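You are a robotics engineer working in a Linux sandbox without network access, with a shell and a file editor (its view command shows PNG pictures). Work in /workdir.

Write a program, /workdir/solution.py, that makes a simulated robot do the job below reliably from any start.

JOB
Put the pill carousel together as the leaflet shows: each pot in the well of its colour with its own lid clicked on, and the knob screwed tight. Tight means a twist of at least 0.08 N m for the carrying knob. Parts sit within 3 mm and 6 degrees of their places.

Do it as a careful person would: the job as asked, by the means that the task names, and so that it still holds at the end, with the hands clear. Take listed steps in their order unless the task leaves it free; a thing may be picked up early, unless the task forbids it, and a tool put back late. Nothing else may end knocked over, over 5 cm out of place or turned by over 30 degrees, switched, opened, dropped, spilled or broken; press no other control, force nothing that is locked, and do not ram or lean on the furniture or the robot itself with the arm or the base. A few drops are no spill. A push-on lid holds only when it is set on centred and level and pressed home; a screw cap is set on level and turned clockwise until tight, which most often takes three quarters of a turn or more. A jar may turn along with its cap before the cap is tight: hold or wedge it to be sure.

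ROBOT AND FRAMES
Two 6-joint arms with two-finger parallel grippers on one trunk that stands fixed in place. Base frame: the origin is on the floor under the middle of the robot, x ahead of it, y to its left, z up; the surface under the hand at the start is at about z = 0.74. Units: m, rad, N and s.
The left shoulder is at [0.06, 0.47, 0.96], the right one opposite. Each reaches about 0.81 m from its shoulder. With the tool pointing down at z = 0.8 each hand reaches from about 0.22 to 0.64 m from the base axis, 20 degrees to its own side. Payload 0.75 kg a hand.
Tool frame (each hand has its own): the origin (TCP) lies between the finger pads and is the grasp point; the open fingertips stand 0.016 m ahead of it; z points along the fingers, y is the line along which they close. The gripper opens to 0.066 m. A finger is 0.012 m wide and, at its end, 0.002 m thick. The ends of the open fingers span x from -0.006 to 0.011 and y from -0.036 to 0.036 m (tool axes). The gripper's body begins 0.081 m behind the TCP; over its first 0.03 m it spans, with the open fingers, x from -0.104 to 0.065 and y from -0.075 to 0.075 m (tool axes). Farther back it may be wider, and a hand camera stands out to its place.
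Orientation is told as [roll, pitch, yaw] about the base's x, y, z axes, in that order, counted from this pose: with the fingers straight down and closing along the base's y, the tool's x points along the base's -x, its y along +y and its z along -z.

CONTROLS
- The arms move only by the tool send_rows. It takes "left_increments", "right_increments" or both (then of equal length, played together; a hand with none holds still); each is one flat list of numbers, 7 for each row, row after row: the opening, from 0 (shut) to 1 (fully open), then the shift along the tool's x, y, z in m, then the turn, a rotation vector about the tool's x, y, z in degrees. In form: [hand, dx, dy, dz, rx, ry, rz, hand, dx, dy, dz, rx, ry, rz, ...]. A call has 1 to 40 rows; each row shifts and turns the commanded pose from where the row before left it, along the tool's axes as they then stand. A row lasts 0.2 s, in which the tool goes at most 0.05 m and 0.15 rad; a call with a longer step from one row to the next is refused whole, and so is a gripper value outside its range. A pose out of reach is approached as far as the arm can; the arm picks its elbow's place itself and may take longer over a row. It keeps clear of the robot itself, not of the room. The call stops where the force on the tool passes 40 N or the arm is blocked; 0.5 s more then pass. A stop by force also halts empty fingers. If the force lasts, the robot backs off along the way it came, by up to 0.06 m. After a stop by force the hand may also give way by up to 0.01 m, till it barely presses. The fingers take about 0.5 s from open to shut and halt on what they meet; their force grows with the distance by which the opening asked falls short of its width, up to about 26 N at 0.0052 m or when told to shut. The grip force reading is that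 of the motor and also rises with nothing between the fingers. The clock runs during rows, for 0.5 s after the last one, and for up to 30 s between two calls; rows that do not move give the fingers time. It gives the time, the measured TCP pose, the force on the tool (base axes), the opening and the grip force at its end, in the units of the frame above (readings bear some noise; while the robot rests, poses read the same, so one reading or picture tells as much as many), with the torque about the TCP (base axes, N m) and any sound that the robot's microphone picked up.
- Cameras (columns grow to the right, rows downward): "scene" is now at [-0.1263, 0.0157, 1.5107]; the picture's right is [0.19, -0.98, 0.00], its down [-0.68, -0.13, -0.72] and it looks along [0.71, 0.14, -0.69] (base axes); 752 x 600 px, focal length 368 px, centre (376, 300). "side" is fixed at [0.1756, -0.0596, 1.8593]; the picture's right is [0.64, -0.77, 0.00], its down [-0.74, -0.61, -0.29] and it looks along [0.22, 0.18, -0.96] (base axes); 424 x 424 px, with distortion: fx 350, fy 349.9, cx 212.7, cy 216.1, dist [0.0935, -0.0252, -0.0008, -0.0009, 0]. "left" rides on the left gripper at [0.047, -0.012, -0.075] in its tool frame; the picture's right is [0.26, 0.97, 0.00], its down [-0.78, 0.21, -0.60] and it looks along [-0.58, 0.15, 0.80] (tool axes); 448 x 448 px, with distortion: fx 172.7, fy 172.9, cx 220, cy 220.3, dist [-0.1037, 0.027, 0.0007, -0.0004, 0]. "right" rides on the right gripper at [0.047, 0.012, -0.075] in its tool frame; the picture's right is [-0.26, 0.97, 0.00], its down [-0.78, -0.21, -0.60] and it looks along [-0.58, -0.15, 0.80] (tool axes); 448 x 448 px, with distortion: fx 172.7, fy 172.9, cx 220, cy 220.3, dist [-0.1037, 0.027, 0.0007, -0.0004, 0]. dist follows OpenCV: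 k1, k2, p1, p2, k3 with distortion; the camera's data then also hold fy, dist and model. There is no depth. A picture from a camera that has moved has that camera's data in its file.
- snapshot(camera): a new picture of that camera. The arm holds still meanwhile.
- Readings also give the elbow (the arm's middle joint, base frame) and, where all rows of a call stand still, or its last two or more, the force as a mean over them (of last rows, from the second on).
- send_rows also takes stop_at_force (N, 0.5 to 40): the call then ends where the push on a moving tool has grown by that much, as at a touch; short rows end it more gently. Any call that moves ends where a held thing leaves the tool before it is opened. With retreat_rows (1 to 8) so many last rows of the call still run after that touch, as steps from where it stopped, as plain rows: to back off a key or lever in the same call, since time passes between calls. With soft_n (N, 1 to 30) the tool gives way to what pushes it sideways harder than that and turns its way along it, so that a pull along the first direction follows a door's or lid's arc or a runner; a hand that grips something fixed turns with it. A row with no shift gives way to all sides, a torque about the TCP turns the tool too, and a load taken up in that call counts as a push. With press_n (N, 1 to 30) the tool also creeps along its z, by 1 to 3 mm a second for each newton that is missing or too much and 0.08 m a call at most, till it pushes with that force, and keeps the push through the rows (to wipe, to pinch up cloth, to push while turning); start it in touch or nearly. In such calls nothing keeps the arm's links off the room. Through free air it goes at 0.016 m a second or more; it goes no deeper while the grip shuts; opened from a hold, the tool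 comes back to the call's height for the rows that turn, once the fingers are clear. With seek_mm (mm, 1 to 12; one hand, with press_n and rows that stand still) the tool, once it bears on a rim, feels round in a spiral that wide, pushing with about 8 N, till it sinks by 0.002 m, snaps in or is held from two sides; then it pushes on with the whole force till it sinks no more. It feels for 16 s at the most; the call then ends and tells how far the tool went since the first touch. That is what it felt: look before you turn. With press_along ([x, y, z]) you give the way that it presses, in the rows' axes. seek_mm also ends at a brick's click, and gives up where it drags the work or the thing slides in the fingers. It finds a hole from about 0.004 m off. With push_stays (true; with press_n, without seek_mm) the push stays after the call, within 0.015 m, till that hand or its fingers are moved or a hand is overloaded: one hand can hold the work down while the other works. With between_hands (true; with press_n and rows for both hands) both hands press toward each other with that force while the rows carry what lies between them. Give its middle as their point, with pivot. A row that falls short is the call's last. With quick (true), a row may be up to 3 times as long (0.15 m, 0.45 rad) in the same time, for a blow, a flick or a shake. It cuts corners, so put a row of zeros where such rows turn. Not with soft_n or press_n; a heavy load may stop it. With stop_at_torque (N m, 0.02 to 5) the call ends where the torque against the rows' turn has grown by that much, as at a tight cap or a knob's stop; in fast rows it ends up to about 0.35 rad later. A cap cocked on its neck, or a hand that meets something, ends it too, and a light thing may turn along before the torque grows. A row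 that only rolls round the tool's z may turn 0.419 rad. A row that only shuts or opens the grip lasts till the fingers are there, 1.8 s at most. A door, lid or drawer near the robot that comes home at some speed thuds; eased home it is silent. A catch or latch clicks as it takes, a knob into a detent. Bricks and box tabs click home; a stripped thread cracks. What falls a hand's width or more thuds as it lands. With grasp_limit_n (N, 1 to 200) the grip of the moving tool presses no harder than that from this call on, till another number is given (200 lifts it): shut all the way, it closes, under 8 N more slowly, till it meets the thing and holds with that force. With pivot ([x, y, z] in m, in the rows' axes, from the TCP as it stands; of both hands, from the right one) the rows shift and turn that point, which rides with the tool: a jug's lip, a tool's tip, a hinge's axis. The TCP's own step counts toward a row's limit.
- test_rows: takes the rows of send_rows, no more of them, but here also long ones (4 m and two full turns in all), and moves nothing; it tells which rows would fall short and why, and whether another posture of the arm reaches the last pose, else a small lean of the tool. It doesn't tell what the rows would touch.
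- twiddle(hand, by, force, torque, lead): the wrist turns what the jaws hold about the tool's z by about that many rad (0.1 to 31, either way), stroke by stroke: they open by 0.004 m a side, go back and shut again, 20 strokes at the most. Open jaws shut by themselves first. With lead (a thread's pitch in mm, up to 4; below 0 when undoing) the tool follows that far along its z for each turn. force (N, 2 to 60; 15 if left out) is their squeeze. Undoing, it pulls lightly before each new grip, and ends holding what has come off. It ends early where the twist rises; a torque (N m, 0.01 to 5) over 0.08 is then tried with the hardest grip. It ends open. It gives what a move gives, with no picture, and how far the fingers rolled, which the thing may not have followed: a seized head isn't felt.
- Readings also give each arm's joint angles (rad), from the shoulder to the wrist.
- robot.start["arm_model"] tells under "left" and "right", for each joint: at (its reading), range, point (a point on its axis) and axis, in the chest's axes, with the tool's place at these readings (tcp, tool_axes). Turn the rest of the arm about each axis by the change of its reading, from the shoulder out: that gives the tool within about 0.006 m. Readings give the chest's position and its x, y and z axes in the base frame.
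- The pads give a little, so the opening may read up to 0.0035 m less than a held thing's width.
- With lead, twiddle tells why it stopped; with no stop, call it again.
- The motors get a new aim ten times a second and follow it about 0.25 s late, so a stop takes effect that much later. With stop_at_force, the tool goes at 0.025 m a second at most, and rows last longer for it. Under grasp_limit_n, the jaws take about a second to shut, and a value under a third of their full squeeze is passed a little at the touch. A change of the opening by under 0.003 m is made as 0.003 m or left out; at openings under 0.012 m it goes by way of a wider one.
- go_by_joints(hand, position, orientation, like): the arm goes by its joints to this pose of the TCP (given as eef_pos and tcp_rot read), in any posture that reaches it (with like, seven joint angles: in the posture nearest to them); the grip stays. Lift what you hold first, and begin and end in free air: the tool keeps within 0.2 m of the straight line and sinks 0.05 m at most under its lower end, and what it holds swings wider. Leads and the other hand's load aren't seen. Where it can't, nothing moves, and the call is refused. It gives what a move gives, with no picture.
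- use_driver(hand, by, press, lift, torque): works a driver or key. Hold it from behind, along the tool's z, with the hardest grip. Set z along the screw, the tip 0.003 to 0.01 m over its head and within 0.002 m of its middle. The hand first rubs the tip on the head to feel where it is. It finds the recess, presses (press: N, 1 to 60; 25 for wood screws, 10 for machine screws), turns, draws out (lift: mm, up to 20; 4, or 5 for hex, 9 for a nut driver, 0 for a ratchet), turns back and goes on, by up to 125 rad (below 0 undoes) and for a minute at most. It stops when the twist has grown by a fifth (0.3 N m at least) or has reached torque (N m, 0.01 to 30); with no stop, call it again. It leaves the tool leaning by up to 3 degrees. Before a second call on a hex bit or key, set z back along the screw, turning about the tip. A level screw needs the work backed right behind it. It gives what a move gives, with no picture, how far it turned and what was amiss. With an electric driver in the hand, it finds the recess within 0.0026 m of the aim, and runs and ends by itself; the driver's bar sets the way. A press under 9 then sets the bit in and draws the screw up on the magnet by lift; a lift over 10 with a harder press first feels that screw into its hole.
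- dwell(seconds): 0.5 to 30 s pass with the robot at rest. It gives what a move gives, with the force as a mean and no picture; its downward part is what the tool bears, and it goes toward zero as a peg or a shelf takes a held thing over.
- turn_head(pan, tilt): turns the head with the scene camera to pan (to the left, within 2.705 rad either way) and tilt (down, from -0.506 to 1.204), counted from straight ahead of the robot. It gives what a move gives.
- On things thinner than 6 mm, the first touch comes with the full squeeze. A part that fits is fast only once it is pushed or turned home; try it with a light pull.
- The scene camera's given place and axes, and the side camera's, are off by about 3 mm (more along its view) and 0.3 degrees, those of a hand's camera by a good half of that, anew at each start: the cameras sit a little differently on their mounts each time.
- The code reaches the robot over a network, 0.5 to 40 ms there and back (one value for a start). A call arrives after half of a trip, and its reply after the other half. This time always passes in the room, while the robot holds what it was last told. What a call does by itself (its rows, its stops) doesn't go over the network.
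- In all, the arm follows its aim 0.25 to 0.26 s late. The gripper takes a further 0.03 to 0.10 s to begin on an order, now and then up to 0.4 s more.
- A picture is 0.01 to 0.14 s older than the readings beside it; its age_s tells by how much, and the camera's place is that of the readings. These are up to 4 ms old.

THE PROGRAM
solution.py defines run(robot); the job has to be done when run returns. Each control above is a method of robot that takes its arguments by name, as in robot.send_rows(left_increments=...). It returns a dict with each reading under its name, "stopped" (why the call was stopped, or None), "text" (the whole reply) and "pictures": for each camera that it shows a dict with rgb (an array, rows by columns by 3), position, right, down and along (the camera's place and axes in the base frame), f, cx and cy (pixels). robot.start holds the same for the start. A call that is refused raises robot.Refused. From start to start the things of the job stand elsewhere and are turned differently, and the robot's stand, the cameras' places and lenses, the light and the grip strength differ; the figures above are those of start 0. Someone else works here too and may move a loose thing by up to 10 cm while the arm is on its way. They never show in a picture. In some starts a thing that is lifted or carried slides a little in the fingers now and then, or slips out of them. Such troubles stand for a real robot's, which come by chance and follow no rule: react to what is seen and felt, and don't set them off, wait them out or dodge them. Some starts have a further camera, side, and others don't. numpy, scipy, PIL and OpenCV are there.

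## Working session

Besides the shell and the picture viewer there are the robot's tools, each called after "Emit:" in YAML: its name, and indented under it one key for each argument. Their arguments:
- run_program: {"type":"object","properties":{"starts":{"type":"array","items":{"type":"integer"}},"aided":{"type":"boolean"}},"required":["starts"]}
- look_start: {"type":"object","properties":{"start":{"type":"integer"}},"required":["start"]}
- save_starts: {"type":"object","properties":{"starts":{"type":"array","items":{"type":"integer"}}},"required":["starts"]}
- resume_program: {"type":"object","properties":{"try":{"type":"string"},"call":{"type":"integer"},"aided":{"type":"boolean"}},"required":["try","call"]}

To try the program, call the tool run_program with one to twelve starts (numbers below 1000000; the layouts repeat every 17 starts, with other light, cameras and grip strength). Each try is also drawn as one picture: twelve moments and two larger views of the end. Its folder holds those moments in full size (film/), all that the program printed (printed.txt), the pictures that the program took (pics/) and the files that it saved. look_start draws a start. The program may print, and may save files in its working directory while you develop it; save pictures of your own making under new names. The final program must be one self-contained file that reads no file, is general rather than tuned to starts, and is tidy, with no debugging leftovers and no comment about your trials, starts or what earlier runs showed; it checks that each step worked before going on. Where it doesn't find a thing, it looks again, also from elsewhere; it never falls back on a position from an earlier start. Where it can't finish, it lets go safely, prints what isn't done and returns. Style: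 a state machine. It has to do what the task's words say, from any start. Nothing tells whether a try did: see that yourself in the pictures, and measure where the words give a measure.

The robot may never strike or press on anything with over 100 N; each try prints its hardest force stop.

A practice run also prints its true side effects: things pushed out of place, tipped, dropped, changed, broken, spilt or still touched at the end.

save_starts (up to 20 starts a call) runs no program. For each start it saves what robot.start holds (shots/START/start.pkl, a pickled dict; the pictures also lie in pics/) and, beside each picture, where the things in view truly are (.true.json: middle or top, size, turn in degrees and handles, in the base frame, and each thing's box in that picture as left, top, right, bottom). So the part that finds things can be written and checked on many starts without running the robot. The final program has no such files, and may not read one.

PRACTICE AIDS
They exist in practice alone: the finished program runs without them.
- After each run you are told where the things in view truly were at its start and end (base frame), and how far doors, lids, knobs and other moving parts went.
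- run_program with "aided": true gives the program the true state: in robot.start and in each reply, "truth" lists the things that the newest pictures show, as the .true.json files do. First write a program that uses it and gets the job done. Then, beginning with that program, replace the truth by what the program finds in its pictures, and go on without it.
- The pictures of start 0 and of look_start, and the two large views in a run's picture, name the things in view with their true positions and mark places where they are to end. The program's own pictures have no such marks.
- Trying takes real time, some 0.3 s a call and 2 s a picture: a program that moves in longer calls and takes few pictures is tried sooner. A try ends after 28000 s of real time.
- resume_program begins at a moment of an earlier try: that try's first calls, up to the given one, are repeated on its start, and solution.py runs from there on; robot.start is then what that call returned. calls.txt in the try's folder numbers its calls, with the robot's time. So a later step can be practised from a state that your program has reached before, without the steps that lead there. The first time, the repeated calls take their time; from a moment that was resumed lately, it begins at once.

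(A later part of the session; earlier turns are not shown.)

Emit:
run_program:
  starts: [51,53,54,56,58,63,65,67,64,89,91,76]
  aided: true

```text
start 51: the program ran to its end; ended at 990 s after 596 calls; force stops 0; side effects: none; picture: runs/023_start51/film.png
truly, at the start (base frame, m): carousel foot middle [0.572, 0.169, 0.806], turned -93.0 degrees; glide ring middle [0.313, 0.178, 0.744], turned -175.0 degrees; carousel turntable middle [0.529, 0.464, 0.754], turned 25.0 degrees; red pill pot middle [0.611, 0.034, 0.757], turned -143.0 degrees; orange pill pot middle [0.636, -0.197, 0.757], turned 158.0 degrees; yellow pill pot middle [0.548, -0.336, 0.757], turned 40.0 degrees; green pill pot middle [0.467, -0.173, 0.757], turned 159.0 degrees; blue pill pot middle [0.55, -0.103, 0.757], turned -104.0 degrees; purple pill pot middle [0.504, -0.267, 0.757], turned 89.0 degrees; pink pill pot middle [0.388, -0.155, 0.757], turned -149.0 degrees; long column middle [0.419, 0.118, 0.76], turned -154.0 degrees; dose dish middle [0.301, 0.355, 0.747], turned 174.0 degrees; short column middle [0.362, 0.442, 0.746], turned -116.0 degrees; red pot lid middle [0.296, -0.177, 0.746], turned -99.0 degrees; orange pot lid middle [0.431, 0.206, 0.746], turned 116.0 degrees; yellow pot lid middle [0.471, -0.072, 0.746], turned -162.0 degrees
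truly, at the end (base frame, m): carousel foot middle [0.415, 0.106, 0.805], turned -107.0 degrees; glide ring middle [0.415, 0.107, 0.76], turned -171.0 degrees; carousel turntable middle [0.415, 0.107, 0.778], turned -172.0 degrees; red pill pot middle [0.406, 0.172, 0.786], turned 135.0 degrees; orange pill pot middle [0.461, 0.155, 0.786], turned 5.0 degrees; yellow pill pot middle [0.481, 0.101, 0.786], turned -153.0 degrees; green pill pot middle [0.453, 0.052, 0.786], turned -100.0 degrees; blue pill pot middle [0.396, 0.043, 0.786], turned -64.0 degrees; purple pill pot middle [0.353, 0.082, 0.786], turned 84.0 degrees; pink pill pot middle [0.358, 0.14, 0.786], turned 142.0 degrees; long column middle [0.415, 0.107, 0.812], turned -154.0 degrees; dose dish middle [0.416, 0.106, 0.839], turned 151.0 degrees; short column middle [0.415, 0.107, 0.852], turned -154.0 degrees; red pot lid middle [0.406, 0.172, 0.801], turned 95.0 degrees; orange pot lid middle [0.461, 0.155, 0.801], turned -4.0 degrees; yellow pot lid middle [0.481, 0.101, 0.801], turned -25.0 degrees
Setback: the yellow lid has moved
The carousel is put together.

start 53: the program ran to its end; ended at 853 s after 509 calls; force stops 0; side effects: none; picture: runs/023_start53/film.png
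truly, at the start (base frame, m): carousel foot middle [0.512, -0.037, 0.806], turned 180.0 degrees; glide ring middle [0.42, 0.099, 0.744], turned 5.0 degrees; carousel turntable middle [0.532, 0.261, 0.754], turned -91.0 degrees; red pill pot middle [0.491, -0.222, 0.757], turned -14.0 degrees; orange pill pot middle [0.664, -0.186, 0.757], turned 102.0 degrees; yellow pill pot middle [0.661, -0.397, 0.757], turned -132.0 degrees; green pill pot middle [0.455, -0.512, 0.757], turned -145.0 degrees; blue pill pot middle [0.611, -0.464, 0.757], turned 88.0 degrees; purple pill pot middle [0.357, -0.431, 0.757], turned 145.0 degrees; pink pill pot middle [0.56, -0.165, 0.757], turned 17.0 degrees; long column middle [0.548, 0.081, 0.76], turned 151.0 degrees; dose dish middle [0.343, 0.239, 0.747], turned -108.0 degrees; short column middle [0.467, 0.415, 0.746], turned 80.0 degrees; red pot lid middle [0.31, -0.251, 0.746], turned -67.0 degrees; orange pot lid middle [0.644, -0.285, 0.746], turned 27.0 degrees; yellow pot lid middle [0.381, -0.097, 0.746], turned 5.0 degrees
truly, at the end (base frame, m): carousel foot middle [0.404, 0.061, 0.805], turned -175.0 degrees; glide ring middle [0.404, 0.062, 0.76], turned -36.0 degrees; carousel turntable middle [0.404, 0.062, 0.778], turned -177.0 degrees; red pill pot middle [0.401, 0.127, 0.786], turned -127.0 degrees; orange pill pot middle [0.455, 0.107, 0.786], turned -41.0 degrees; yellow pill pot middle [0.471, 0.05, 0.786], turned 27.0 degrees; green pill pot middle [0.437, 0.003, 0.786], turned -18.0 degrees; blue pill pot middle [0.379, 0.0, 0.786], turned 155.0 degrees; purple pill pot middle [0.34, 0.044, 0.786], turned 161.0 degrees; pink pill pot middle [0.351, 0.1, 0.786], turned -51.0 degrees; long column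 middle [0.404, 0.062, 0.812], turned 178.0 degrees; dose dish middle [0.405, 0.062, 0.839], turned -124.0 degrees; short column middle [0.404, 0.061, 0.852], turned 32.0 degrees; red pot lid middle [0.401, 0.127, 0.801], turned 141.0 degrees; orange pot lid middle [0.455, 0.107, 0.801], turned -118.0 degrees; yellow pot lid middle [0.471, 0.05, 0.801], turned 102.0 degrees
The carousel is put together.

start 54: the program ran to its end; ended at 924 s after 547 calls; force stops 0; side effects: none; picture: runs/023_start54/film.png
truly, at the start (base frame, m): carousel foot middle [0.491, -0.096, 0.806], turned -91.0 degrees; glide ring middle [0.36, 0.035, 0.744], turned 176.0 degrees; carousel turntable middle [0.543, 0.2, 0.754], turned 113.0 degrees; red pill pot middle [0.631, -0.09, 0.757], turned -173.0 degrees; orange pill pot middle [0.443, -0.361, 0.757], turned 173.0 degrees; yellow pill pot middle [0.402, -0.29, 0.757], turned -83.0 degrees; green pill pot middle [0.523, -0.403, 0.757], turned 100.0 degrees; blue pill pot middle [0.521, -0.22, 0.757], turned 17.0 degrees; purple pill pot middle [0.599, -0.228, 0.757], turned -98.0 degrees; pink pill pot middle [0.482, -0.541, 0.757], turned -94.0 degrees; long column middle [0.362, -0.093, 0.76], turned -67.0 degrees; dose dish middle [0.368, 0.123, 0.747], turned -90.0 degrees; short column middle [0.279, 0.34, 0.746], turned 12.0 degrees; red pot lid middle [0.371, -0.544, 0.746], turned -172.0 degrees; orange pot lid middle [0.404, -0.438, 0.746], turned -172.0 degrees; yellow pot lid middle [0.289, -0.188, 0.746], turned 104.0 degrees
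truly, at the end (base frame, m): carousel foot middle [0.392, 0.047, 0.805], turned -80.0 degrees; glide ring middle [0.392, 0.047, 0.76], turned 153.0 degrees; carousel turntable middle [0.392, 0.047, 0.778], turned -170.0 degrees; red pill pot middle [0.381, 0.112, 0.786], turned 72.0 degrees; orange pill pot middle [0.436, 0.097, 0.786], turned 22.0 degrees; yellow pill pot middle [0.458, 0.043, 0.786], turned 71.0 degrees; green pill pot middle [0.431, -0.007, 0.786], turned -132.0 degrees; blue pill pot middle [0.374, -0.017, 0.786], turned 64.0 degrees; purple pill pot middle [0.331, 0.022, 0.786], turned -109.0 degrees; pink pill pot middle [0.334, 0.08, 0.786], turned -117.0 degrees; long column middle [0.392, 0.047, 0.812], turned -64.0 degrees; dose dish middle [0.392, 0.046, 0.839], turned -99.0 degrees; short column middle [0.392, 0.047, 0.852], turned -12.0 degrees; red pot lid middle [0.381, 0.112, 0.801], turned 148.0 degrees; orange pot lid middle [0.436, 0.097, 0.801], turned 26.0 degrees; yellow pot lid middle [0.458, 0.043, 0.801], turned -163.0 degrees
Setback: the green pot is not where it was
The carousel is put together.

start 56: the program ran to its end; ended at 938 s after 542 calls; force stops 0; side effects: none; picture: runs/023_start56/film.png
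truly, at the start (base frame, m): carousel foot middle [0.483, 0.183, 0.806], turned -97.0 degrees; glide ring middle [0.35, 0.296, 0.744], turned -87.0 degrees; carousel turntable middle [0.556, 0.421, 0.754], turned -64.0 degrees; red pill pot middle [0.699, -0.105, 0.757], turned 23.0 degrees; orange pill pot middle [0.523, 0.034, 0.757], turned -94.0 degrees; yellow pill pot middle [0.598, -0.163, 0.757], turned -60.0 degrees; green pill pot middle [0.495, -0.236, 0.757], turned -13.0 degrees; blue pill pot middle [0.681, -0.245, 0.757], turned -64.0 degrees; purple pill pot middle [0.523, -0.044, 0.757], turned 94.0 degrees; pink pill pot middle [0.646, 0.184, 0.757], turned 75.0 degrees; long column middle [0.352, 0.071, 0.76], turned -94.0 degrees; dose dish middle [0.352, 0.376, 0.747], turned -5.0 degrees; short column middle [0.285, 0.369, 0.746], turned -9.0 degrees; red pot lid middle [0.34, -0.152, 0.746], turned -94.0 degrees; orange pot lid middle [0.589, -0.064, 0.746], turned 9.0 degrees; yellow pot lid middle [0.453, -0.152, 0.746], turned -33.0 degrees
truly, at the end (base frame, m): carousel foot middle [0.407, 0.122, 0.805], turned -109.0 degrees; glide ring middle [0.407, 0.123, 0.76], turned -97.0 degrees; carousel turntable middle [0.407, 0.122, 0.778], turned -169.0 degrees; red pill pot middle [0.394, 0.187, 0.786], turned -39.0 degrees; orange pill pot middle [0.45, 0.173, 0.786], turned -177.0 degrees; yellow pill pot middle [0.473, 0.12, 0.786], turned 95.0 degrees; green pill pot middle [0.448, 0.069, 0.786], turned 93.0 degrees; blue pill pot middle [0.391, 0.058, 0.786], turned -7.0 degrees; purple pill pot middle [0.346, 0.095, 0.786], turned 86.0 degrees; pink pill pot middle [0.348, 0.152, 0.786], turned 76.0 degrees; long column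 middle [0.407, 0.122, 0.812], turned -78.0 degrees; dose dish middle [0.407, 0.122, 0.839], turned -31.0 degrees; short column middle [0.407, 0.122, 0.852], turned -31.0 degrees; red pot lid middle [0.394, 0.187, 0.801], turned 105.0 degrees; orange pot lid middle [0.45, 0.173, 0.801], turned -154.0 degrees; yellow pot lid middle [0.473, 0.12, 0.801], turned 108.0 degrees
The carousel is put together.

start 58: the program ran to its end; ended at 799 s after 474 calls; force stops 0; side effects: none; picture: runs/023_start58/film.png
truly, at the start (base frame, m): carousel foot middle [0.44, 0.035, 0.806], turned -179.0 degrees; glide ring middle [0.471, 0.204, 0.744], turned -146.0 degrees; carousel turntable middle [0.433, 0.373, 0.754], turned -1.0 degrees; red pill pot middle [0.597, -0.011, 0.757], turned -84.0 degrees; orange pill pot middle [0.471, -0.104, 0.757], turned -57.0 degrees; yellow pill pot middle [0.393, -0.492, 0.757], turned 3.0 degrees; green pill pot middle [0.398, -0.231, 0.757], turned 101.0 degrees; blue pill pot middle [0.42, -0.397, 0.757], turned -175.0 degrees; purple pill pot middle [0.415, -0.328, 0.757], turned -92.0 degrees; pink pill pot middle [0.569, -0.085, 0.757], turned -54.0 degrees; long column middle [0.302, -0.071, 0.76], turned 148.0 degrees; dose dish middle [0.576, 0.163, 0.747], turned 62.0 degrees; short column middle [0.295, 0.345, 0.746], turned -162.0 degrees; red pot lid middle [0.262, -0.297, 0.746], turned 180.0 degrees; orange pot lid middle [0.386, -0.114, 0.746], turned -100.0 degrees; yellow pot lid middle [0.26, 0.162, 0.746], turned 12.0 degrees
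truly, at the end (base frame, m): carousel foot middle [0.436, 0.042, 0.805], turned -179.0 degrees; carousel turntable middle [0.436, 0.042, 0.778], turned -173.0 degrees; red pill pot middle [0.428, 0.108, 0.786], turned 146.0 degrees; orange pill pot middle [0.483, 0.091, 0.786], turned 113.0 degrees; yellow pill pot middle [0.502, 0.035, 0.786], turned -176.0 degrees; green pill pot middle [0.472, -0.014, 0.786], turned -168.0 degrees; blue pill pot middle [0.415, -0.021, 0.786], turned -112.0 degrees; purple pill pot middle [0.373, 0.02, 0.786], turned -129.0 degrees; pink pill pot middle [0.38, 0.078, 0.786], turned -140.0 degrees; long column middle [0.436, 0.042, 0.812], turned 167.0 degrees; dose dish middle [0.436, 0.042, 0.839], turned 53.0 degrees; short column middle [0.436, 0.042, 0.852], turned 179.0 degrees; red pot lid middle [0.428, 0.108, 0.801], turned -2.0 degrees; orange pot lid middle [0.483, 0.091, 0.801], turned 62.0 degrees; yellow pot lid middle [0.502, 0.035, 0.801], turned -47.0 degrees; green pot lid middle [0.472, -0.014, 0.801], turned -30.0 degrees
The carousel is put together.

start 63: the program ran to its end; ended at 884 s after 529 calls; force stops 0; side effects: none; picture: runs/023_start63/film.png
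truly, at the start (base frame, m): carousel foot middle [0.524, -0.028, 0.806], turned -177.0 degrees; glide ring middle [0.328, 0.082, 0.744], turned -61.0 degrees; carousel turntable middle [0.492, 0.176, 0.754], turned -3.0 degrees; red pill pot middle [0.353, -0.067, 0.757], turned -24.0 degrees; orange pill pot middle [0.389, -0.329, 0.757], turned 34.0 degrees; yellow pill pot middle [0.726, -0.334, 0.757], turned -180.0 degrees; green pill pot middle [0.409, -0.51, 0.757], turned 157.0 degrees; blue pill pot middle [0.566, -0.379, 0.757], turned 180.0 degrees; purple pill pot middle [0.401, -0.188, 0.757], turned -169.0 degrees; pink pill pot middle [0.556, -0.3, 0.757], turned -100.0 degrees; long column middle [0.347, 0.287, 0.76], turned -75.0 degrees; dose dish middle [0.527, 0.399, 0.747], turned 116.0 degrees; short column middle [0.294, 0.312, 0.746], turned 1.0 degrees; red pot lid middle [0.484, -0.214, 0.746], turned 38.0 degrees; orange pot lid middle [0.308, -0.354, 0.746], turned 154.0 degrees; yellow pot lid middle [0.295, -0.269, 0.746], turned 13.0 degrees
truly, at the end (base frame, m): carousel foot middle [0.358, 0.004, 0.805], turned -162.0 degrees; glide ring middle [0.358, 0.004, 0.76], turned -73.0 degrees; carousel turntable middle [0.358, 0.004, 0.778], turned -167.0 degrees; red pill pot middle [0.342, 0.069, 0.786], turned -149.0 degrees; orange pill pot middle [0.398, 0.057, 0.786], turned -114.0 degrees; yellow pill pot middle [0.424, 0.005, 0.786], turned -8.0 degrees; green pill pot middle [0.4, -0.047, 0.786], turned -64.0 degrees; blue pill pot middle [0.343, -0.06, 0.786], turned -110.0 degrees; purple pill pot middle [0.297, -0.024, 0.786], turned -173.0 degrees; pink pill pot middle [0.298, 0.032, 0.786], turned -136.0 degrees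; long column middle [0.357, 0.004, 0.812], turned -95.0 degrees; dose dish middle [0.357, 0.004, 0.839], turned 71.0 degrees; short column middle [0.357, 0.004, 0.852], turned -19.0 degrees; red pot lid middle [0.342, 0.069, 0.801], turned -51.0 degrees; orange pot lid middle [0.398, 0.057, 0.801], turned -32.0 degrees; yellow pot lid middle [0.424, 0.005, 0.801], turned 119.0 degrees
Setback: the red pot is not where it was
The carousel is put together.

start 65: the program ran to its end; ended at 901 s after 545 calls; force stops 0; side effects: none; picture: runs/023_start65/film.png
truly, at the start (base frame, m): carousel foot middle [0.571, 0.075, 0.806], turned 102.0 degrees; glide ring middle [0.405, 0.087, 0.744], turned -10.0 degrees; carousel turntable middle [0.529, 0.333, 0.754], turned 12.0 degrees; red pill pot middle [0.499, -0.078, 0.757], turned 14.0 degrees; orange pill pot middle [0.445, -0.4, 0.757], turned -138.0 degrees; yellow pill pot middle [0.549, -0.4, 0.757], turned 93.0 degrees; green pill pot middle [0.549, -0.169, 0.757], turned 90.0 degrees; blue pill pot middle [0.622, -0.158, 0.757], turned 111.0 degrees; purple pill pot middle [0.685, -0.236, 0.757], turned -72.0 degrees; pink pill pot middle [0.462, -0.486, 0.757], turned -60.0 degrees; long column middle [0.308, 0.137, 0.76], turned -62.0 degrees; dose dish middle [0.342, 0.331, 0.747], turned -73.0 degrees; short column middle [0.286, 0.438, 0.746], turned -164.0 degrees; red pot lid middle [0.315, -0.232, 0.746], turned -41.0 degrees; orange pot lid middle [0.475, -0.217, 0.746], turned -80.0 degrees; yellow pot lid middle [0.393, -0.148, 0.746], turned -62.0 degrees
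truly, at the end (base frame, m): carousel foot middle [0.437, 0.082, 0.805], turned 87.0 degrees; carousel turntable middle [0.437, 0.082, 0.778], turned -178.0 degrees; red pill pot middle [0.435, 0.148, 0.786], turned -112.0 degrees; yellow pill pot middle [0.502, 0.069, 0.786], turned -105.0 degrees; green pill pot middle [0.468, 0.022, 0.786], turned 177.0 degrees; blue pill pot middle [0.41, 0.022, 0.786], turned 149.0 degrees; purple pill pot middle [0.372, 0.066, 0.786], turned -82.0 degrees; pink pill pot middle [0.384, 0.123, 0.786], turned -112.0 degrees; long column middle [0.437, 0.082, 0.812], turned -59.0 degrees; dose dish middle [0.437, 0.082, 0.839], turned -97.0 degrees; short column middle [0.436, 0.082, 0.852], turned 165.0 degrees; red pot lid middle [0.435, 0.148, 0.801], turned 155.0 degrees; orange pot lid middle [0.487, 0.125, 0.801], turned 121.0 degrees; yellow pot lid middle [0.502, 0.069, 0.801], turned 88.0 degrees; green pot lid middle [0.468, 0.022, 0.801], turned 27.0 degrees; blue pot lid middle [0.41, 0.022, 0.801], turned -51.0 degrees
The carousel is put together.

start 67: the program ran to its end; ended at 948 s after 543 calls; force stops 0; side effects: none; picture: runs/023_start67/film.png
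truly, at the start (base frame, m): carousel foot middle [0.426, 0.014, 0.806], turned -90.0 degrees; glide ring middle [0.295, 0.162, 0.744], turned -67.0 degrees; carousel turntable middle [0.485, 0.37, 0.754], turned 2.0 degrees; red pill pot middle [0.582, 0.057, 0.757], turned 4.0 degrees; orange pill pot middle [0.716, -0.276, 0.757], turned 30.0 degrees; yellow pill pot middle [0.426, -0.365, 0.757], turned 176.0 degrees; green pill pot middle [0.454, -0.247, 0.757], turned 11.0 degrees; blue pill pot middle [0.557, -0.185, 0.757], turned 150.0 degrees; purple pill pot middle [0.333, -0.333, 0.757], turned -30.0 degrees; pink pill pot middle [0.489, -0.447, 0.757], turned 144.0 degrees; long column middle [0.49, 0.134, 0.76], turned -175.0 degrees; dose dish middle [0.331, 0.496, 0.747], turned 103.0 degrees; short column middle [0.421, 0.145, 0.746], turned 152.0 degrees; red pot lid middle [0.4, -0.494, 0.746], turned -104.0 degrees; orange pot lid middle [0.353, -0.153, 0.746], turned 111.0 degrees; yellow pot lid middle [0.465, -0.151, 0.746], turned 123.0 degrees
truly, at the end (base frame, m): carousel foot middle [0.393, 0.035, 0.805], turned -91.0 degrees; glide ring middle [0.393, 0.036, 0.76], turned -86.0 degrees; carousel turntable middle [0.393, 0.036, 0.778], turned -170.0 degrees; red pill pot middle [0.381, 0.101, 0.786], turned -28.0 degrees; orange pill pot middle [0.436, 0.085, 0.786], turned 80.0 degrees; yellow pill pot middle [0.459, 0.032, 0.786], turned -22.0 degrees; green pill pot middle [0.431, -0.018, 0.786], turned 105.0 degrees; blue pill pot middle [0.374, -0.028, 0.786], turned 169.0 degrees; purple pill pot middle [0.331, 0.011, 0.786], turned -41.0 degrees; pink pill pot middle [0.335, 0.068, 0.786], turned 115.0 degrees; long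 column middle [0.393, 0.035, 0.812], turned -147.0 degrees; dose dish middle [0.392, 0.036, 0.839], turned 46.0 degrees; short column middle [0.392, 0.035, 0.852], turned -174.0 degrees; red pot lid middle [0.381, 0.101, 0.801], turned 145.0 degrees; orange pot lid middle [0.436, 0.085, 0.801], turned -102.0 degrees; yellow pot lid middle [0.459, 0.032, 0.801], turned -90.0 degrees
Setback: the orange pot is not where it was
The carousel is put together.

start 64: the program ran to its end; ended at 931 s after 568 calls; force stops 0; side effects: none; picture: runs/023_start64/film.png
truly, at the start (base frame, m): carousel foot middle [0.572, 0.075, 0.806], turned -92.0 degrees; glide ring middle [0.397, 0.021, 0.744], turned 32.0 degrees; carousel turntable middle [0.51, 0.411, 0.754], turned -64.0 degrees; red pill pot middle [0.599, 0.232, 0.757], turned -149.0 degrees; orange pill pot middle [0.475, 0.204, 0.757], turned -14.0 degrees; yellow pill pot middle [0.665, -0.189, 0.757], turned 162.0 degrees; green pill pot middle [0.525, -0.264, 0.757], turned -70.0 degrees; blue pill pot middle [0.651, -0.304, 0.757], turned 67.0 degrees; purple pill pot middle [0.495, -0.338, 0.757], turned -110.0 degrees; pink pill pot middle [0.65, -0.072, 0.757], turned 116.0 degrees; long column middle [0.536, 0.241, 0.76], turned 169.0 degrees; dose dish middle [0.4, 0.219, 0.747], turned -84.0 degrees; short column middle [0.283, 0.486, 0.746], turned -10.0 degrees; red pot lid middle [0.463, -0.451, 0.746], turned -169.0 degrees; orange pot lid middle [0.293, -0.05, 0.746], turned -47.0 degrees; yellow pot lid middle [0.391, -0.069, 0.746], turned 50.0 degrees
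truly, at the end (base frame, m): carousel foot middle [0.445, 0.088, 0.805], turned -101.0 degrees; glide ring middle [0.445, 0.088, 0.76], turned 13.0 degrees; carousel turntable middle [0.445, 0.088, 0.778], turned -175.0 degrees; red pill pot middle [0.439, 0.154, 0.786], turned 145.0 degrees; orange pill pot middle [0.493, 0.133, 0.786], turned -82.0 degrees; yellow pill pot middle [0.51, 0.079, 0.786], turned -50.0 degrees; green pill pot middle [0.478, 0.031, 0.786], turned 18.0 degrees; blue pill pot middle [0.421, 0.026, 0.786], turned 120.0 degrees; purple pill pot middle [0.381, 0.069, 0.786], turned -112.0 degrees; pink pill pot middle [0.39, 0.125, 0.786], turned 32.0 degrees; long column middle [0.445, 0.088, 0.812], turned 147.0 degrees; dose dish middle [0.445, 0.088, 0.839], turned -85.0 degrees; short column middle [0.444, 0.088, 0.852], turned -61.0 degrees; red pot lid middle [0.439, 0.154, 0.801], turned 68.0 degrees; orange pot lid middle [0.493, 0.133, 0.801], turned -107.0 degrees; yellow pot lid middle [0.51, 0.079, 0.801], turned 157.0 degrees
The carousel is put together.

start 89: the program ran to its end; ended at 822 s after 506 calls; force stops 0; side effects: none; picture: runs/023_start89/film.png
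truly, at the start (base frame, m): carousel foot middle [0.436, 0.04, 0.806], turned -97.0 degrees; glide ring middle [0.575, -0.016, 0.744], turned -162.0 degrees; carousel turntable middle [0.494, 0.267, 0.754], turned -177.0 degrees; red pill pot middle [0.492, -0.22, 0.757], turned -5.0 degrees; orange pill pot middle [0.443, -0.13, 0.757], turned 34.0 degrees; yellow pill pot middle [0.651, -0.251, 0.757], turned -89.0 degrees; green pill pot middle [0.365, -0.524, 0.757], turned 67.0 degrees; blue pill pot middle [0.541, -0.344, 0.757], turned -102.0 degrees; purple pill pot middle [0.373, -0.228, 0.757], turned -93.0 degrees; pink pill pot middle [0.543, -0.101, 0.757], turned 86.0 degrees; long column middle [0.231, 0.078, 0.76], turned -40.0 degrees; dose dish middle [0.259, 0.195, 0.747], turned -21.0 degrees; short column middle [0.322, 0.303, 0.746], turned 108.0 degrees; red pot lid middle [0.268, -0.362, 0.746], turned 33.0 degrees; orange pot lid middle [0.363, -0.152, 0.746], turned 80.0 degrees; yellow pot lid middle [0.423, -0.317, 0.746], turned -166.0 degrees
truly, at the end (base frame, m): carousel foot middle [0.435, 0.041, 0.805], turned -97.0 degrees; glide ring middle [0.435, 0.041, 0.76], turned 174.0 degrees; carousel turntable middle [0.435, 0.041, 0.778], turned -175.0 degrees; red pill pot middle [0.429, 0.107, 0.786], turned -122.0 degrees; orange pill pot middle [0.483, 0.087, 0.786], turned -145.0 degrees; green pill pot middle [0.47, -0.016, 0.786], turned -161.0 degrees; blue pill pot middle [0.412, -0.021, 0.786], turned -47.0 degrees; purple pill pot middle [0.372, 0.021, 0.786], turned -111.0 degrees; pink pill pot middle [0.38, 0.079, 0.786], turned 6.0 degrees; long column middle [0.435, 0.041, 0.812], turned 48.0 degrees; dose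 dish middle [0.434, 0.041, 0.839], turned -33.0 degrees; short column middle [0.434, 0.041, 0.852], turned 93.0 degrees; red pot lid middle [0.429, 0.107, 0.801], turned -151.0 degrees; orange pot lid middle [0.483, 0.087, 0.801], turned -129.0 degrees; yellow pot lid middle [0.5, 0.032, 0.801], turned 17.0 degrees; green pot lid middle [0.47, -0.016, 0.801], turned -5.0 degrees
Setback: the turntable is not where it was
The carousel is put together.

start 91: the program ran to its end; ended at 945 s after 566 calls; force stops 0; side effects: none; picture: runs/023_start91/film.png
truly, at the start (base frame, m): carousel foot middle [0.507, 0.134, 0.806], turned 89.0 degrees; glide ring middle [0.345, 0.146, 0.744], turned -81.0 degrees; carousel turntable middle [0.505, 0.364, 0.754], turned 11.0 degrees; red pill pot middle [0.563, -0.014, 0.757], turned 155.0 degrees; orange pill pot middle [0.635, -0.132, 0.757], turned 170.0 degrees; yellow pill pot middle [0.533, -0.252, 0.757], turned 51.0 degrees; green pill pot middle [0.617, -0.27, 0.757], turned 40.0 degrees; blue pill pot middle [0.455, -0.427, 0.757], turned -105.0 degrees; purple pill pot middle [0.311, -0.185, 0.757], turned 123.0 degrees; pink pill pot middle [0.563, -0.177, 0.757], turned -16.0 degrees; long column middle [0.328, 0.058, 0.76], turned -18.0 degrees; dose dish middle [0.305, 0.253, 0.747], turned -126.0 degrees; short column middle [0.299, 0.375, 0.746], turned 100.0 degrees; red pot lid middle [0.621, -0.411, 0.746], turned -21.0 degrees; orange pot lid middle [0.328, -0.294, 0.746], turned -177.0 degrees; yellow pot lid middle [0.397, -0.002, 0.746], turned -116.0 degrees
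truly, at the end (base frame, m): carousel foot middle [0.466, 0.105, 0.805], turned 86.0 degrees; glide ring middle [0.467, 0.106, 0.76], turned -83.0 degrees; carousel turntable middle [0.467, 0.106, 0.778], turned -172.0 degrees; red pill pot middle [0.456, 0.171, 0.786], turned 32.0 degrees; orange pill pot middle [0.512, 0.154, 0.786], turned 9.0 degrees; yellow pill pot middle [0.533, 0.099, 0.786], turned -152.0 degrees; green pill pot middle [0.504, 0.05, 0.786], turned 159.0 degrees; blue pill pot middle [0.447, 0.042, 0.786], turned -51.0 degrees; purple pill pot middle [0.405, 0.082, 0.786], turned 72.0 degrees; pink pill pot middle [0.409, 0.139, 0.786], turned -75.0 degrees; long column middle [0.466, 0.105, 0.812], turned -19.0 degrees; dose dish middle [0.466, 0.106, 0.839], turned -124.0 degrees; short column middle [0.467, 0.105, 0.852], turned 81.0 degrees; red pot lid middle [0.456, 0.171, 0.801], turned -108.0 degrees; orange pot lid middle [0.512, 0.154, 0.801], turned 38.0 degrees; yellow pot lid middle [0.533, 0.099, 0.801], turned 6.0 degrees
The carousel is put together.

start 76: the program ran to its end; ended at 919 s after 539 calls; force stops 0; side effects: none; picture: runs/023_start76/film.png
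truly, at the start (base frame, m): carousel foot middle [0.54, -0.03, 0.806], turned -90.0 degrees; glide ring middle [0.398, 0.124, 0.744], turned -26.0 degrees; carousel turntable middle [0.563, 0.319, 0.754], turned 23.0 degrees; red pill pot middle [0.547, 0.137, 0.757], turned 161.0 degrees; orange pill pot middle [0.435, -0.526, 0.757], turned -175.0 degrees; yellow pill pot middle [0.595, -0.343, 0.757], turned -95.0 degrees; green pill pot middle [0.513, -0.35, 0.757], turned -77.0 degrees; blue pill pot middle [0.661, -0.094, 0.757], turned 96.0 degrees; purple pill pot middle [0.712, -0.354, 0.757], turned 22.0 degrees; pink pill pot middle [0.679, -0.275, 0.757], turned 113.0 degrees; long column middle [0.408, 0.002, 0.76], turned -109.0 degrees; dose dish middle [0.362, 0.211, 0.747], turned 177.0 degrees; short column middle [0.404, 0.341, 0.746], turned -12.0 degrees; red pot lid middle [0.723, -0.433, 0.746], turned -136.0 degrees; orange pot lid middle [0.471, -0.453, 0.746], turned -177.0 degrees; yellow pot lid middle [0.391, -0.247, 0.746], turned -86.0 degrees
truly, at the end (base frame, m): carousel foot middle [0.436, 0.076, 0.805], turned -92.0 degrees; glide ring middle [0.436, 0.076, 0.76], turned -49.0 degrees; carousel turntable middle [0.436, 0.076, 0.778], turned 175.0 degrees; red pill pot middle [0.441, 0.143, 0.786], turned 41.0 degrees; orange pill pot middle [0.491, 0.113, 0.786], turned 51.0 degrees; yellow pill pot middle [0.499, 0.056, 0.786], turned 56.0 degrees; green pill pot middle [0.46, 0.015, 0.786], turned 19.0 degrees; blue pill pot middle [0.403, 0.019, 0.786], turned 151.0 degrees; purple pill pot middle [0.37, 0.068, 0.786], turned 20.0 degrees; pink pill pot middle [0.388, 0.122, 0.786], turned 54.0 degrees; long column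 middle [0.436, 0.076, 0.812], turned -115.0 degrees; dose dish middle [0.436, 0.076, 0.839], turned 159.0 degrees; short column middle [0.436, 0.076, 0.852], turned -54.0 degrees; red pot lid middle [0.441, 0.143, 0.801], turned 126.0 degrees; orange pot lid middle [0.491, 0.113, 0.801], turned 0.0 degrees; yellow pot lid middle [0.499, 0.056, 0.801], turned 9.0 degrees
The carousel is put together.
```

```bash
cd /workdir && cp -r src src_023 && for s in 51 53 54 56 58 63 65 67 64 89 91 76; do echo "== $s"; grep -E "first stroke|tight|!!|knob q" runs/023_start$s/dev.txt | cut -c1-170; done
```

```text
== 51
[514.4] !! Setback the yellow lid has moved
[722.5] !! SLID
[828.4] locate knob q 0.91 [ 1.28  0.99 -0.43 -0.48 -0.16  0.  ] z 0.7396
[833.0] in hand knob q 0.98 [0.38 0.03 0.25] slid q 0.98 [ 0.4   0.    0.23 -0.    0.    0.07] 
[837.1] in hand knob q 1.00 [ 0. -0.  0.] slid q 1.00 [ 0.15  0.28  0.56 -0.   -0.    0.27] 
[843.4] locate knob q 0.92 [-0.   -0.26 -0.7  -0.02 -0.24  0.  ] z 0.7393
[848.0] in hand knob q 0.93 [0.45 0.12 0.7 ] slid q 0.95 [ 0.47  0.05  0.63 -0.   -0.   -0.14] 
[853.4] in hand knob q 0.93 [-0.  0. -0.] slid q 0.95 [ 0.42 -0.15 -0.91 -0.   -0.   -0.04] 
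[861.5] first stroke [-1.3   1.91  0.53]
[866.3] knob q 0.76 [ -1.49   3.26 126.07] T[0.418, 0.104, 0.778]/0/-171.0
[879.4] knob q 0.67 [ -0.22  -0.16 125.15] T[0.418, 0.104, 0.778]/0/-171.0
[896.7] knob q 0.77 [  0.02   0.76 123.88] T[0.418, 0.105, 0.778]/0/-171.0
[915.6] knob q 0.71 [ -0.49   0.38 123.24] T[0.417, 0.105, 0.778]/0/-171.0
[930.1] knob q 0.79 [  0.06  -0.07 121.96] T[0.417, 0.106, 0.778]/0/-171.0
[944.8] knob q 0.79 [ -0.44   0.96 120.9 ] T[0.417, 0.106, 0.778]/0/-171.0
[967.9] knob q 0.80 [ -0.28  -0.1  119.3 ] T[0.417, 0.106, 0.778]/0/-171.0
[981.5] tight 0.28698886729359807 [  0.     0.   118.86]
[982.3] === tightened knob
[984.9] seated knob q 0.77 [ -0.37   0.56   1.06  -3.68 -36.27   0.03]  T[0.415, 0.107, 0.778]/0/-172.0
== 53
[693.6] locate knob q 0.92 [ 0.    1.14 -1.16 -0.75  0.43  0.  ] z 0.7388
[698.2] in hand knob q 1.00 [ 0.37 -0.28  0.7 ] slid q 1.00 [ 0.31 -0.24  0.78 -0.   -0.   -0.17] 
[702.5] in hand knob q 0.97 [-0.  0. -0.] slid q 1.00 [ 0.15 -0.15 -0.53 -0.   -0.    0.09] 
[712.2] first stroke [-1.64  2.59  0.02]
[717.9] knob q 0.83 [ -0.83   3.12 126.13] T[0.415, 0.057, 0.778]/0/-170.0
[737.4] knob q 0.80 [ -1.84  -0.29 125.38] T[0.413, 0.057, 0.778]/0/-171.0
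[755.1] knob q 0.79 [ -2.36   1.34 124.73] T[0.411, 0.058, 0.778]/0/-173.0
[769.3] knob q 0.82 [ -2.33   1.56 123.58] T[0.408, 0.06, 0.778]/0/-174.0
[786.8] knob q 0.80 [ -1.2    0.17 122.4 ] T[0.407, 0.06, 0.778]/0/-175.0
[805.0] knob q 0.76 [ -0.02   0.78 120.77] T[0.407, 0.06, 0.778]/0/-175.0
[831.5] knob q 0.78 [ -1.18   0.05 120.24] T[0.406, 0.061, 0.778]/0/-175.0
[844.4] tight 0.34648986748783456 [  0.     0.   119.82]
[845.1] === tightened knob
[847.8] seated knob q 0.85 [ -0.62   0.12   1.32  10.15 -37.87   0.01]  T[0.404, 0.062, 0.778]/0/-177.0
== 54
[220.1] !! Setback the green pot is not where it was
[245.8] !! SLID
[750.3] locate knob q 0.98 [-0.19  1.29 -2.32 -0.36 -0.69  0.  ] z 0.7377
[754.9] in hand knob q 1.00 [ 0.15 -0.62  0.38] slid q 1.00 [ 0.12 -0.62  0.4   0.   -0.    0.05] 
[758.0] in hand knob q 0.98 [ 0. -0.  0.] slid q 0.98 [ 0.01 -0.01 -0.01  0.   -0.    0.16] 
[776.1] locate knob q 0.97 [ 1.61 -1.48 -1.96 -0.25 -0.23 -0.  ] z 0.7380
[780.7] in hand knob q 1.00 [ 0.31 -0.01  0.53] slid q 1.00 [ 0.3   0.01  0.56 -0.   -0.    0.15] 
[786.2] in hand knob q 0.98 [-0. -0. -0.] slid q 0.98 [ 0.11 -0.1  -0.23 -0.   -0.    0.05] 
[792.3] in hand knob q 0.95 [ 0.  0. -0.] slid q 0.98 [ 0.24 -0.06 -0.37 -0.   -0.    0.13] 
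[799.7] first stroke [-4.06 -0.54  0.17]
[804.6] knob q 0.89 [ -3.87  -0.19 127.91] T[0.394, 0.046, 0.778]/0/-169.0
[819.5] knob q 0.83 [  0.14  -0.01 126.05] T[0.394, 0.046, 0.778]/0/-169.0
[834.9] knob q 0.84 [ -0.5    0.32 124.45] T[0.394, 0.046, 0.778]/0/-169.0
[849.0] knob q 0.84 [ -0.39   0.14 122.83] T[0.394, 0.046, 0.778]/0/-169.0
[862.3] knob q 0.82 [ -0.72   0.31 122.18] T[0.393, 0.046, 0.778]/0/-170.0
[880.4] knob q 0.86 [  0.06   0.   121.41] T[0.392, 0.047, 0.778]/0/-170.0
[897.7] knob q 0.78 [ -1.3    0.57 120.11] T[0.392, 0.047, 0.778]/0/-170.0
[914.9] tight 0.4946195688064225 [  0.     0.   119.62]
[915.6] === tightened knob
[918.2] seated knob q 0.95 [ -0.54   0.21   1.38  12.47 -18.67  -0.  ]  T[0.392, 0.047, 0.778]/0/-170.0
== 56
[795.9] locate knob q 0.87 [ 0.68  0.3  -1.82 -0.04  0.12  0.  ] z 0.7382
[800.5] in hand knob q 0.88 [0.35 0.06 0.99] slid q 0.88 [ 0.29  0.06  0.95 -0.    0.    0.72] 
[808.1] in hand knob q 0.95 [-0.  0. -0.] slid q 0.95 [ 0.01  0.19 -0.11 -0.   -0.   -0.05] 
[814.5] first stroke [-1.16  0.04  0.16]
[819.4] knob q 0.92 [ -0.98   0.73 126.83] T[0.408, 0.121, 0.778]/0/-168.0
[837.6] knob q 0.89 [ -0.45   0.26 125.26] T[0.408, 0.121, 0.778]/0/-168.0
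[850.2] knob q 0.91 [  0.31   0.05 124.54] T[0.408, 0.121, 0.778]/0/-168.0
[863.7] knob q 0.85 [ -0.42   0.18 123.42] T[0.407, 0.121, 0.778]/0/-168.0
[878.6] knob q 0.84 [  0.03   0.67 122.34] T[0.407, 0.122, 0.778]/0/-169.0
[896.4] knob q 0.84 [  0.04  -0.05 121.23] T[0.407, 0.122, 0.778]/0/-169.0
[915.8] knob q 0.85 [  0.13  -0.3  120.8 ] T[0.407, 0.122, 0.778]/0/-169.0
[929.4] tight 0.26217588272682346 [  0.     0.   120.37]
[930.1] === tightened knob
[932.8] seated knob q 0.99 [ -0.28   0.58   1.33 -10.22 -24.23  -0.  ]  T[0.407, 0.122, 0.778]/0/-169.0
== 58
[635.5] locate knob q 0.87 [ 2.56 -1.33 -2.29  0.1  -0.13  0.  ] z 0.7377
[640.1] in hand knob q 1.00 [0.2  0.31 1.23] slid q 1.00 [ 0.14  0.33  1.3  -0.   -0.    0.07] 
[645.4] in hand knob q 0.95 [-0.  0. -0.] slid q 0.95 [ 0.02 -0.01 -0.08 -0.   -0.   -0.04] 
[655.3] first stroke [-0.73 -0.41  0.2 ]
[660.1] knob q 0.84 [  0.16   0.19 126.57] T[0.44, 0.035, 0.778]/0/-174.0
[675.0] knob q 0.90 [ -0.16  -0.39 125.41] T[0.44, 0.035, 0.778]/0/-174.0
[693.8] knob q 0.87 [  0.03   0.6  124.45] T[0.44, 0.036, 0.778]/0/-174.0
[710.1] knob q 0.78 [ -1.61   1.53 123.45] T[0.439, 0.037, 0.778]/0/-174.0
[724.9] knob q 0.86 [ -0.64   2.27 122.1 ] T[0.438, 0.039, 0.778]/0/-173.0
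[746.9] knob q 0.81 [ -1.62   1.42 121.08] T[0.436, 0.041, 0.778]/0/-174.0
[772.2] knob q 0.83 [  0.15   1.61 119.31] T[0.436, 0.042, 0.778]/0/-173.0
[789.4] tight 0.3419808847110662 [  0.     0.   118.91]
[790.1] === tightened knob
[792.6] seated knob q 0.97 [  0.75   0.73   0.56  -1.83 -10.93  -0.  ]  T[0.436, 0.042, 0.778]/0/-173.0
== 63
[97.2] !! Setback the red pot is not where it was
[681.6] !! SLID
[701.8] locate knob q 0.86 [-0.41  0.92 -2.39  0.12 -0.67 -0.  ] z 0.7376
[707.2] in hand knob q 1.00 [0.17 0.16 0.21] slid q 1.00 [ 0.11  0.06  0.32  0.   -0.   -0.33] 
[711.7] in hand knob q 1.00 [-0. -0. -0.] slid q 1.00 [ 0.38  0.12 -0.53  0.   -0.   -0.28] 
[719.8] first stroke [-2.03 -1.51  0.45]
[724.6] knob q 0.72 [ -3.08  -2.28 124.36] T[0.367, 0.009, 0.778]/0/-167.0
[740.5] knob q 0.70 [ -2.16  -0.77 124.67] T[0.364, 0.007, 0.778]/0/-166.0
[756.8] knob q 0.76 [ -2.33  -0.72 123.05] T[0.362, 0.006, 0.778]/0/-166.0
[776.8] knob q 0.82 [ -2.59   0.74 122.36] T[0.359, 0.007, 0.778]/0/-166.0
[793.3] knob q 0.75 [ -0.87  -0.71 120.03] T[0.359, 0.007, 0.778]/0/-166.0
[825.9] knob q 0.68 [ -1.04   0.17 119.28] T[0.358, 0.007, 0.778]/0/-166.0
[855.4] knob q 0.83 [ -0.68  -1.31 119.73] T[0.357, 0.005, 0.778]/0/-166.0
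[874.8] tight 0.279851210863786 [  0.     0.   119.35]
[875.5] === tightened knob
[878.0] seated knob q 0.92 [-0.95 -0.48 -0.36 11.9  15.69 -0.  ]  T[0.358, 0.004, 0.778]/0/-167.0
== 65
[697.9] locate knob q 0.89 [ 2.04  2.43 -1.53 -0.81 -0.29 -0.  ] z 0.7385
[704.4] in hand knob q 1.00 [0.67 0.09 1.23] slid q 1.00 [ 0.51  0.01  1.36 -0.   -0.    0.53] 
[709.7] in hand knob q 1.00 [0. 0. 0.] slid q 1.00 [-0.01  0.    0.02  0.   -0.    0.4 ] 
[727.8] locate knob q 0.93 [ 1.66 -4.49 -1.73  0.02 -0.76 -0.  ] z 0.7383
[732.4] in hand knob q 0.97 [0.19 0.13 0.65] slid q 0.97 [ 0.17  0.19  0.73 -0.    0.   -0.1 ] 
[737.8] in hand knob q 1.00 [-0. -0. -0.] slid q 0.95 [ 0.34 -0.42 -0.94 -0.   -0.    0.22] 
[745.1] first stroke [-0.65 -0.26  0.23]
[750.1] knob q 0.81 [ -0.05   1.32 125.37] T[0.447, 0.079, 0.778]/0/-172.0
[768.4] knob q 0.85 [  0.    -0.11 124.19] T[0.447, 0.079, 0.778]/0/-172.0
[783.4] knob q 0.83 [ -1.49  -0.07 123.66] T[0.446, 0.079, 0.778]/0/-173.0
[800.2] knob q 0.80 [ -2.89   0.32 122.19] T[0.443, 0.079, 0.778]/0/-175.0
[816.1] knob q 0.82 [ -0.19   0.25 120.7 ] T[0.443, 0.079, 0.778]/0/-175.0
[843.2] knob q 0.77 [ -1.91   0.54 120.35] T[0.441, 0.08, 0.778]/0/-176.0
[875.2] knob q 0.82 [ -1.79   1.3  119.39] T[0.439, 0.081, 0.778]/0/-177.0
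[891.7] tight 0.36567856796955095 [  0.     0.   118.96]
[892.5] === tightened knob
[894.9] seated knob q 0.93 [ 0.2   0.57  0.78 19.84 -6.19  0.  ]  T[0.437, 0.082, 0.778]/0/-178.0
== 67
[237.3] !! Setback the orange pot is not where it was
[748.8] locate knob q 0.95 [-0.73  1.42 -0.76 -0.65 -0.7  -0.  ] z 0.7392
[753.5] in hand knob q 1.00 [ 0.66 -0.15  0.82] slid q 1.00 [ 0.6  -0.14  0.87  0.    0.   -0.02] 
[756.6] in hand knob q 0.98 [0. 0. 0.] slid q 1.00 [ 0.05  0.04 -0.01  0.   -0.    0.38] 
[775.1] locate knob q 0.89 [ 2.56 -2.56 -0.91 -0.29 -0.46  0.  ] z 0.7391
[780.8] in hand knob q 1.00 [ 0.49 -0.38 -0.35] slid q 1.00 [ 0.5  -0.38 -0.36 -0.   -0.    0.12] 
[786.0] in hand knob q 0.95 [ 0. -0.  0.] slid q 0.95 [-0.05 -0.2  -0.11 -0.   -0.    0.27] 
[792.3] in hand knob q 0.97 [-0.  0. -0.] slid q 1.00 [ 0.08 -0.06 -0.22 -0.   -0.    0.07] 
[801.8] first stroke [-0.94  0.81 -0.17]
[807.7] knob q 0.76 [ -0.84   1.47 125.58] T[0.396, 0.03, 0.778]/0/-170.0
[824.3] knob q 0.72 [  0.37  -0.09 125.14] T[0.396, 0.03, 0.778]/0/-170.0
[843.0] knob q 0.63 [ -0.89   0.41 123.59] T[0.396, 0.03, 0.778]/0/-170.0
[859.5] knob q 0.70 [  0.99   1.09 123.08] T[0.396, 0.032, 0.778]/0/-170.0
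[875.0] knob q 0.68 [ -0.86   1.19 122.64] T[0.395, 0.033, 0.778]/0/-170.0
[893.5] knob q 0.70 [ -0.36   1.4  120.49] T[0.395, 0.034, 0.778]/0/-169.0
[923.4] knob q 0.73 [  0.15   0.1  119.8 ] T[0.395, 0.034, 0.778]/0/-169.0
[938.4] tight 0.3214220125054888 [  0.    0.  119.4]
[939.1] === tightened knob
[942.2] seated knob q 0.86 [  0.05   0.36   1.22  13.96 -32.     0.01]  T[0.393, 0.036, 0.778]/0/-170.0
== 64
[150.9] !! SLID
[376.4] !! SLID
[782.5] locate knob q 1.00 [ 0.53 -0.3  -0.94  0.35 -0.57 -0.  ] z 0.7391
[787.1] in hand knob q 0.97 [0.76 0.22 0.61] slid q 1.00 [ 0.7   0.2   0.65 -0.   -0.    0.19] 
[792.3] in hand knob q 1.00 [-0.  0. -0.] slid q 1.00 [-0.04 -0.06 -0.04 -0.   -0.    0.09] 
[802.7] first stroke [-1.15  1.92 -0.03]
[807.6] knob q 0.79 [ -1.18   2.08 125.85] T[0.447, 0.08, 0.778]/0/-173.0
[824.6] knob q 0.89 [  0.02   1.69 125.58] T[0.447, 0.082, 0.778]/0/-172.0
[838.0] knob q 0.82 [ -1.2    0.48 123.92] T[0.446, 0.082, 0.778]/0/-173.0
[855.6] knob q 0.84 [  0.01   1.62 123.53] T[0.445, 0.084, 0.778]/0/-172.0
[871.1] knob q 0.84 [ -0.86   0.9  122.01] T[0.445, 0.084, 0.778]/0/-172.0
[887.5] knob q 0.82 [ -0.15   1.43 121.08] T[0.445, 0.086, 0.778]/0/-171.0
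[908.4] knob q 0.85 [ -0.13   0.72 119.49] T[0.445, 0.086, 0.778]/0/-171.0
[922.2] tight 0.5018853958654803 [  0.     0.   119.02]
[923.0] === tightened knob
[925.6] seated knob q 0.99 [ -0.37  -0.06   1.52 -27.15 -10.14  -0.  ]  T[0.445, 0.088, 0.778]/0/-175.0
== 89
[129.7] !! Setback the turntable is not where it was
[650.8] locate knob q 0.94 [ 1.54 -0.37  1.95 -0.28 -0.45 -0.  ] z 0.7419
[655.4] in hand knob q 1.00 [ 1.58 -0.09 -0.16] slid q 0.98 [ 1.54 -0.1  -0.16 -0.   -0.   -0.03] 
[660.5] in hand knob q 1.00 [-0. -0. -0.] slid q 0.95 [ 0.37 -0.5  -1.07 -0.   -0.   -0.18] 
[673.0] first stroke [-1.45  0.68 -0.17]
[677.8] knob q 0.62 [ -0.42   1.75 126.04] T[0.435, 0.041, 0.778]/0/-175.0
[696.7] knob q 0.66 [  0.04  -0.78 124.4 ] T[0.435, 0.041, 0.778]/0/-175.0
[715.6] knob q 0.74 [ -0.08  -0.37 124.11] T[0.435, 0.041, 0.778]/0/-175.0
[731.1] knob q 0.73 [  0.37   0.38 123.12] T[0.435, 0.041, 0.778]/0/-175.0
[747.9] knob q 0.70 [ -0.11   0.02 122.12] T[0.435, 0.041, 0.778]/0/-175.0
[766.6] knob q 0.57 [ -0.48   0.52 120.19] T[0.435, 0.041, 0.778]/0/-175.0
[795.7] knob q 0.62 [  0.9    0.31 119.03] T[0.435, 0.041, 0.778]/0/-175.0
[812.4] tight 0.27412733185829885 [  0.    0.  118.6]
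[813.1] === tightened knob
[815.8] seated knob q 0.86 [  0.52   0.4    1.33  21.73 -36.23   0.01]  T[0.435, 0.041, 0.778]/0/-175.0
== 91
[130.0] locate knob q 0.97 [ 2.99 -0.42 -1.13  0.14  0.19 -0.  ] z 0.7389
[134.7] in hand knob q 1.00 [ 1.23 -0.68  0.17] slid q 1.00 [ 1.17 -0.66  0.18 -0.    0.    0.07] 
[140.6] in hand knob q 0.03 [-0.  0. -0.] slid q 0.95 [-0.83 -0.52 -1.41 -0.   -0.    0.87] 
[140.6] !! SLID
[574.3] !! SLID
[662.6] !! SLID
[793.8] locate knob q 1.00 [-3.78  0.74 -0.6  -0.18 -0.77 -0.  ] z 0.7394
[799.4] in hand knob q 1.00 [ 0.39 -0.16  0.1 ] slid q 1.00 [ 0.37 -0.15  0.16 -0.   -0.    0.03] 
[803.7] in hand knob q 0.97 [-0. -0. -0.] slid q 1.00 [ 0.2  -0.28 -0.51 -0.   -0.    0.03] 
[814.0] first stroke [-0.77  0.53  0.36]
[819.1] knob q 0.73 [  0.9    0.23 126.8 ] T[0.469, 0.102, 0.778]/0/-173.0
[835.1] knob q 0.74 [ -0.36   0.47 125.35] T[0.469, 0.102, 0.778]/0/-173.0
[852.5] knob q 0.83 [  0.01  -0.56 124.43] T[0.469, 0.102, 0.778]/0/-173.0
[867.0] knob q 0.77 [  0.19   0.38 123.65] T[0.469, 0.102, 0.778]/0/-173.0
[886.3] knob q 0.74 [ -1.03  -0.38 122.35] T[0.468, 0.102, 0.778]/0/-173.0
[904.3] knob q 0.72 [  0.12   0.16 121.5 ] T[0.468, 0.102, 0.778]/0/-173.0
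[918.9] knob q 0.75 [ -0.8    1.66 120.09] T[0.468, 0.103, 0.778]/0/-172.0
[935.8] tight 0.28043699529482663 [  0.     0.   119.71]
[936.5] === tightened knob
[939.2] seated knob q 0.94 [  0.    -0.58   1.42  31.37 -23.45   0.  ]  T[0.467, 0.106, 0.778]/0/-172.0
== 76
[757.3] locate knob q 0.97 [-0.04 -0.3  -1.56 -0.34 -0.6  -0.  ] z 0.7384
[765.6] in hand knob q 1.00 [0.64 0.25 1.27] slid q 1.00 [ 0.7   0.27  1.21  0.   -0.   -0.12] 
[768.3] in hand knob q 0.98 [0. 0. 0.] slid q 0.98 [ 0.09  0.03 -0.05  0.   -0.    0.03] 
[786.6] locate knob q 0.92 [ 0.16  2.2  -0.86 -0.37 -0.35 -0.  ] z 0.7391
[791.2] in hand knob q 1.00 [ 0.67 -0.49  0.98] slid q 1.00 [ 0.64 -0.46  1.08 -0.    0.    0.89] 
[796.8] in hand knob q 0.98 [-0. -0.  0.] slid q 1.00 [ 0.06 -0.05 -0.06 -0.   -0.   -0.28] 
[805.9] first stroke [-0.37 -0.46  0.17]
[810.8] knob q 0.85 [ -0.62  -0.04 127.03] T[0.435, 0.073, 0.778]/0/-172.0
[823.8] knob q 0.79 [  0.11   0.36 126.01] T[0.435, 0.073, 0.778]/0/-172.0
[840.5] knob q 0.82 [ -0.46  -0.05 124.8 ] T[0.435, 0.073, 0.778]/0/-172.0
[857.2] knob q 0.77 [  0.23   0.42 124.06] T[0.435, 0.074, 0.778]/0/-172.0
[871.8] knob q 0.82 [  0.15   0.33 122.95] T[0.435, 0.074, 0.778]/0/-172.0
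[885.2] knob q 0.80 [ -0.76   0.32 122.26] T[0.434, 0.075, 0.778]/0/-172.0
[897.8] knob q 0.82 [  0.03   0.52 121.01] T[0.434, 0.075, 0.778]/0/-172.0
[908.8] tight 0.4746536797758749 [  0.     0.   120.51]
[909.5] === tightened knob
[912.1] seated knob q 0.97 [ -0.25   0.62   1.05   9.47 -23.74   0.  ]  T[0.436, 0.076, 0.778]/0/175.0
```

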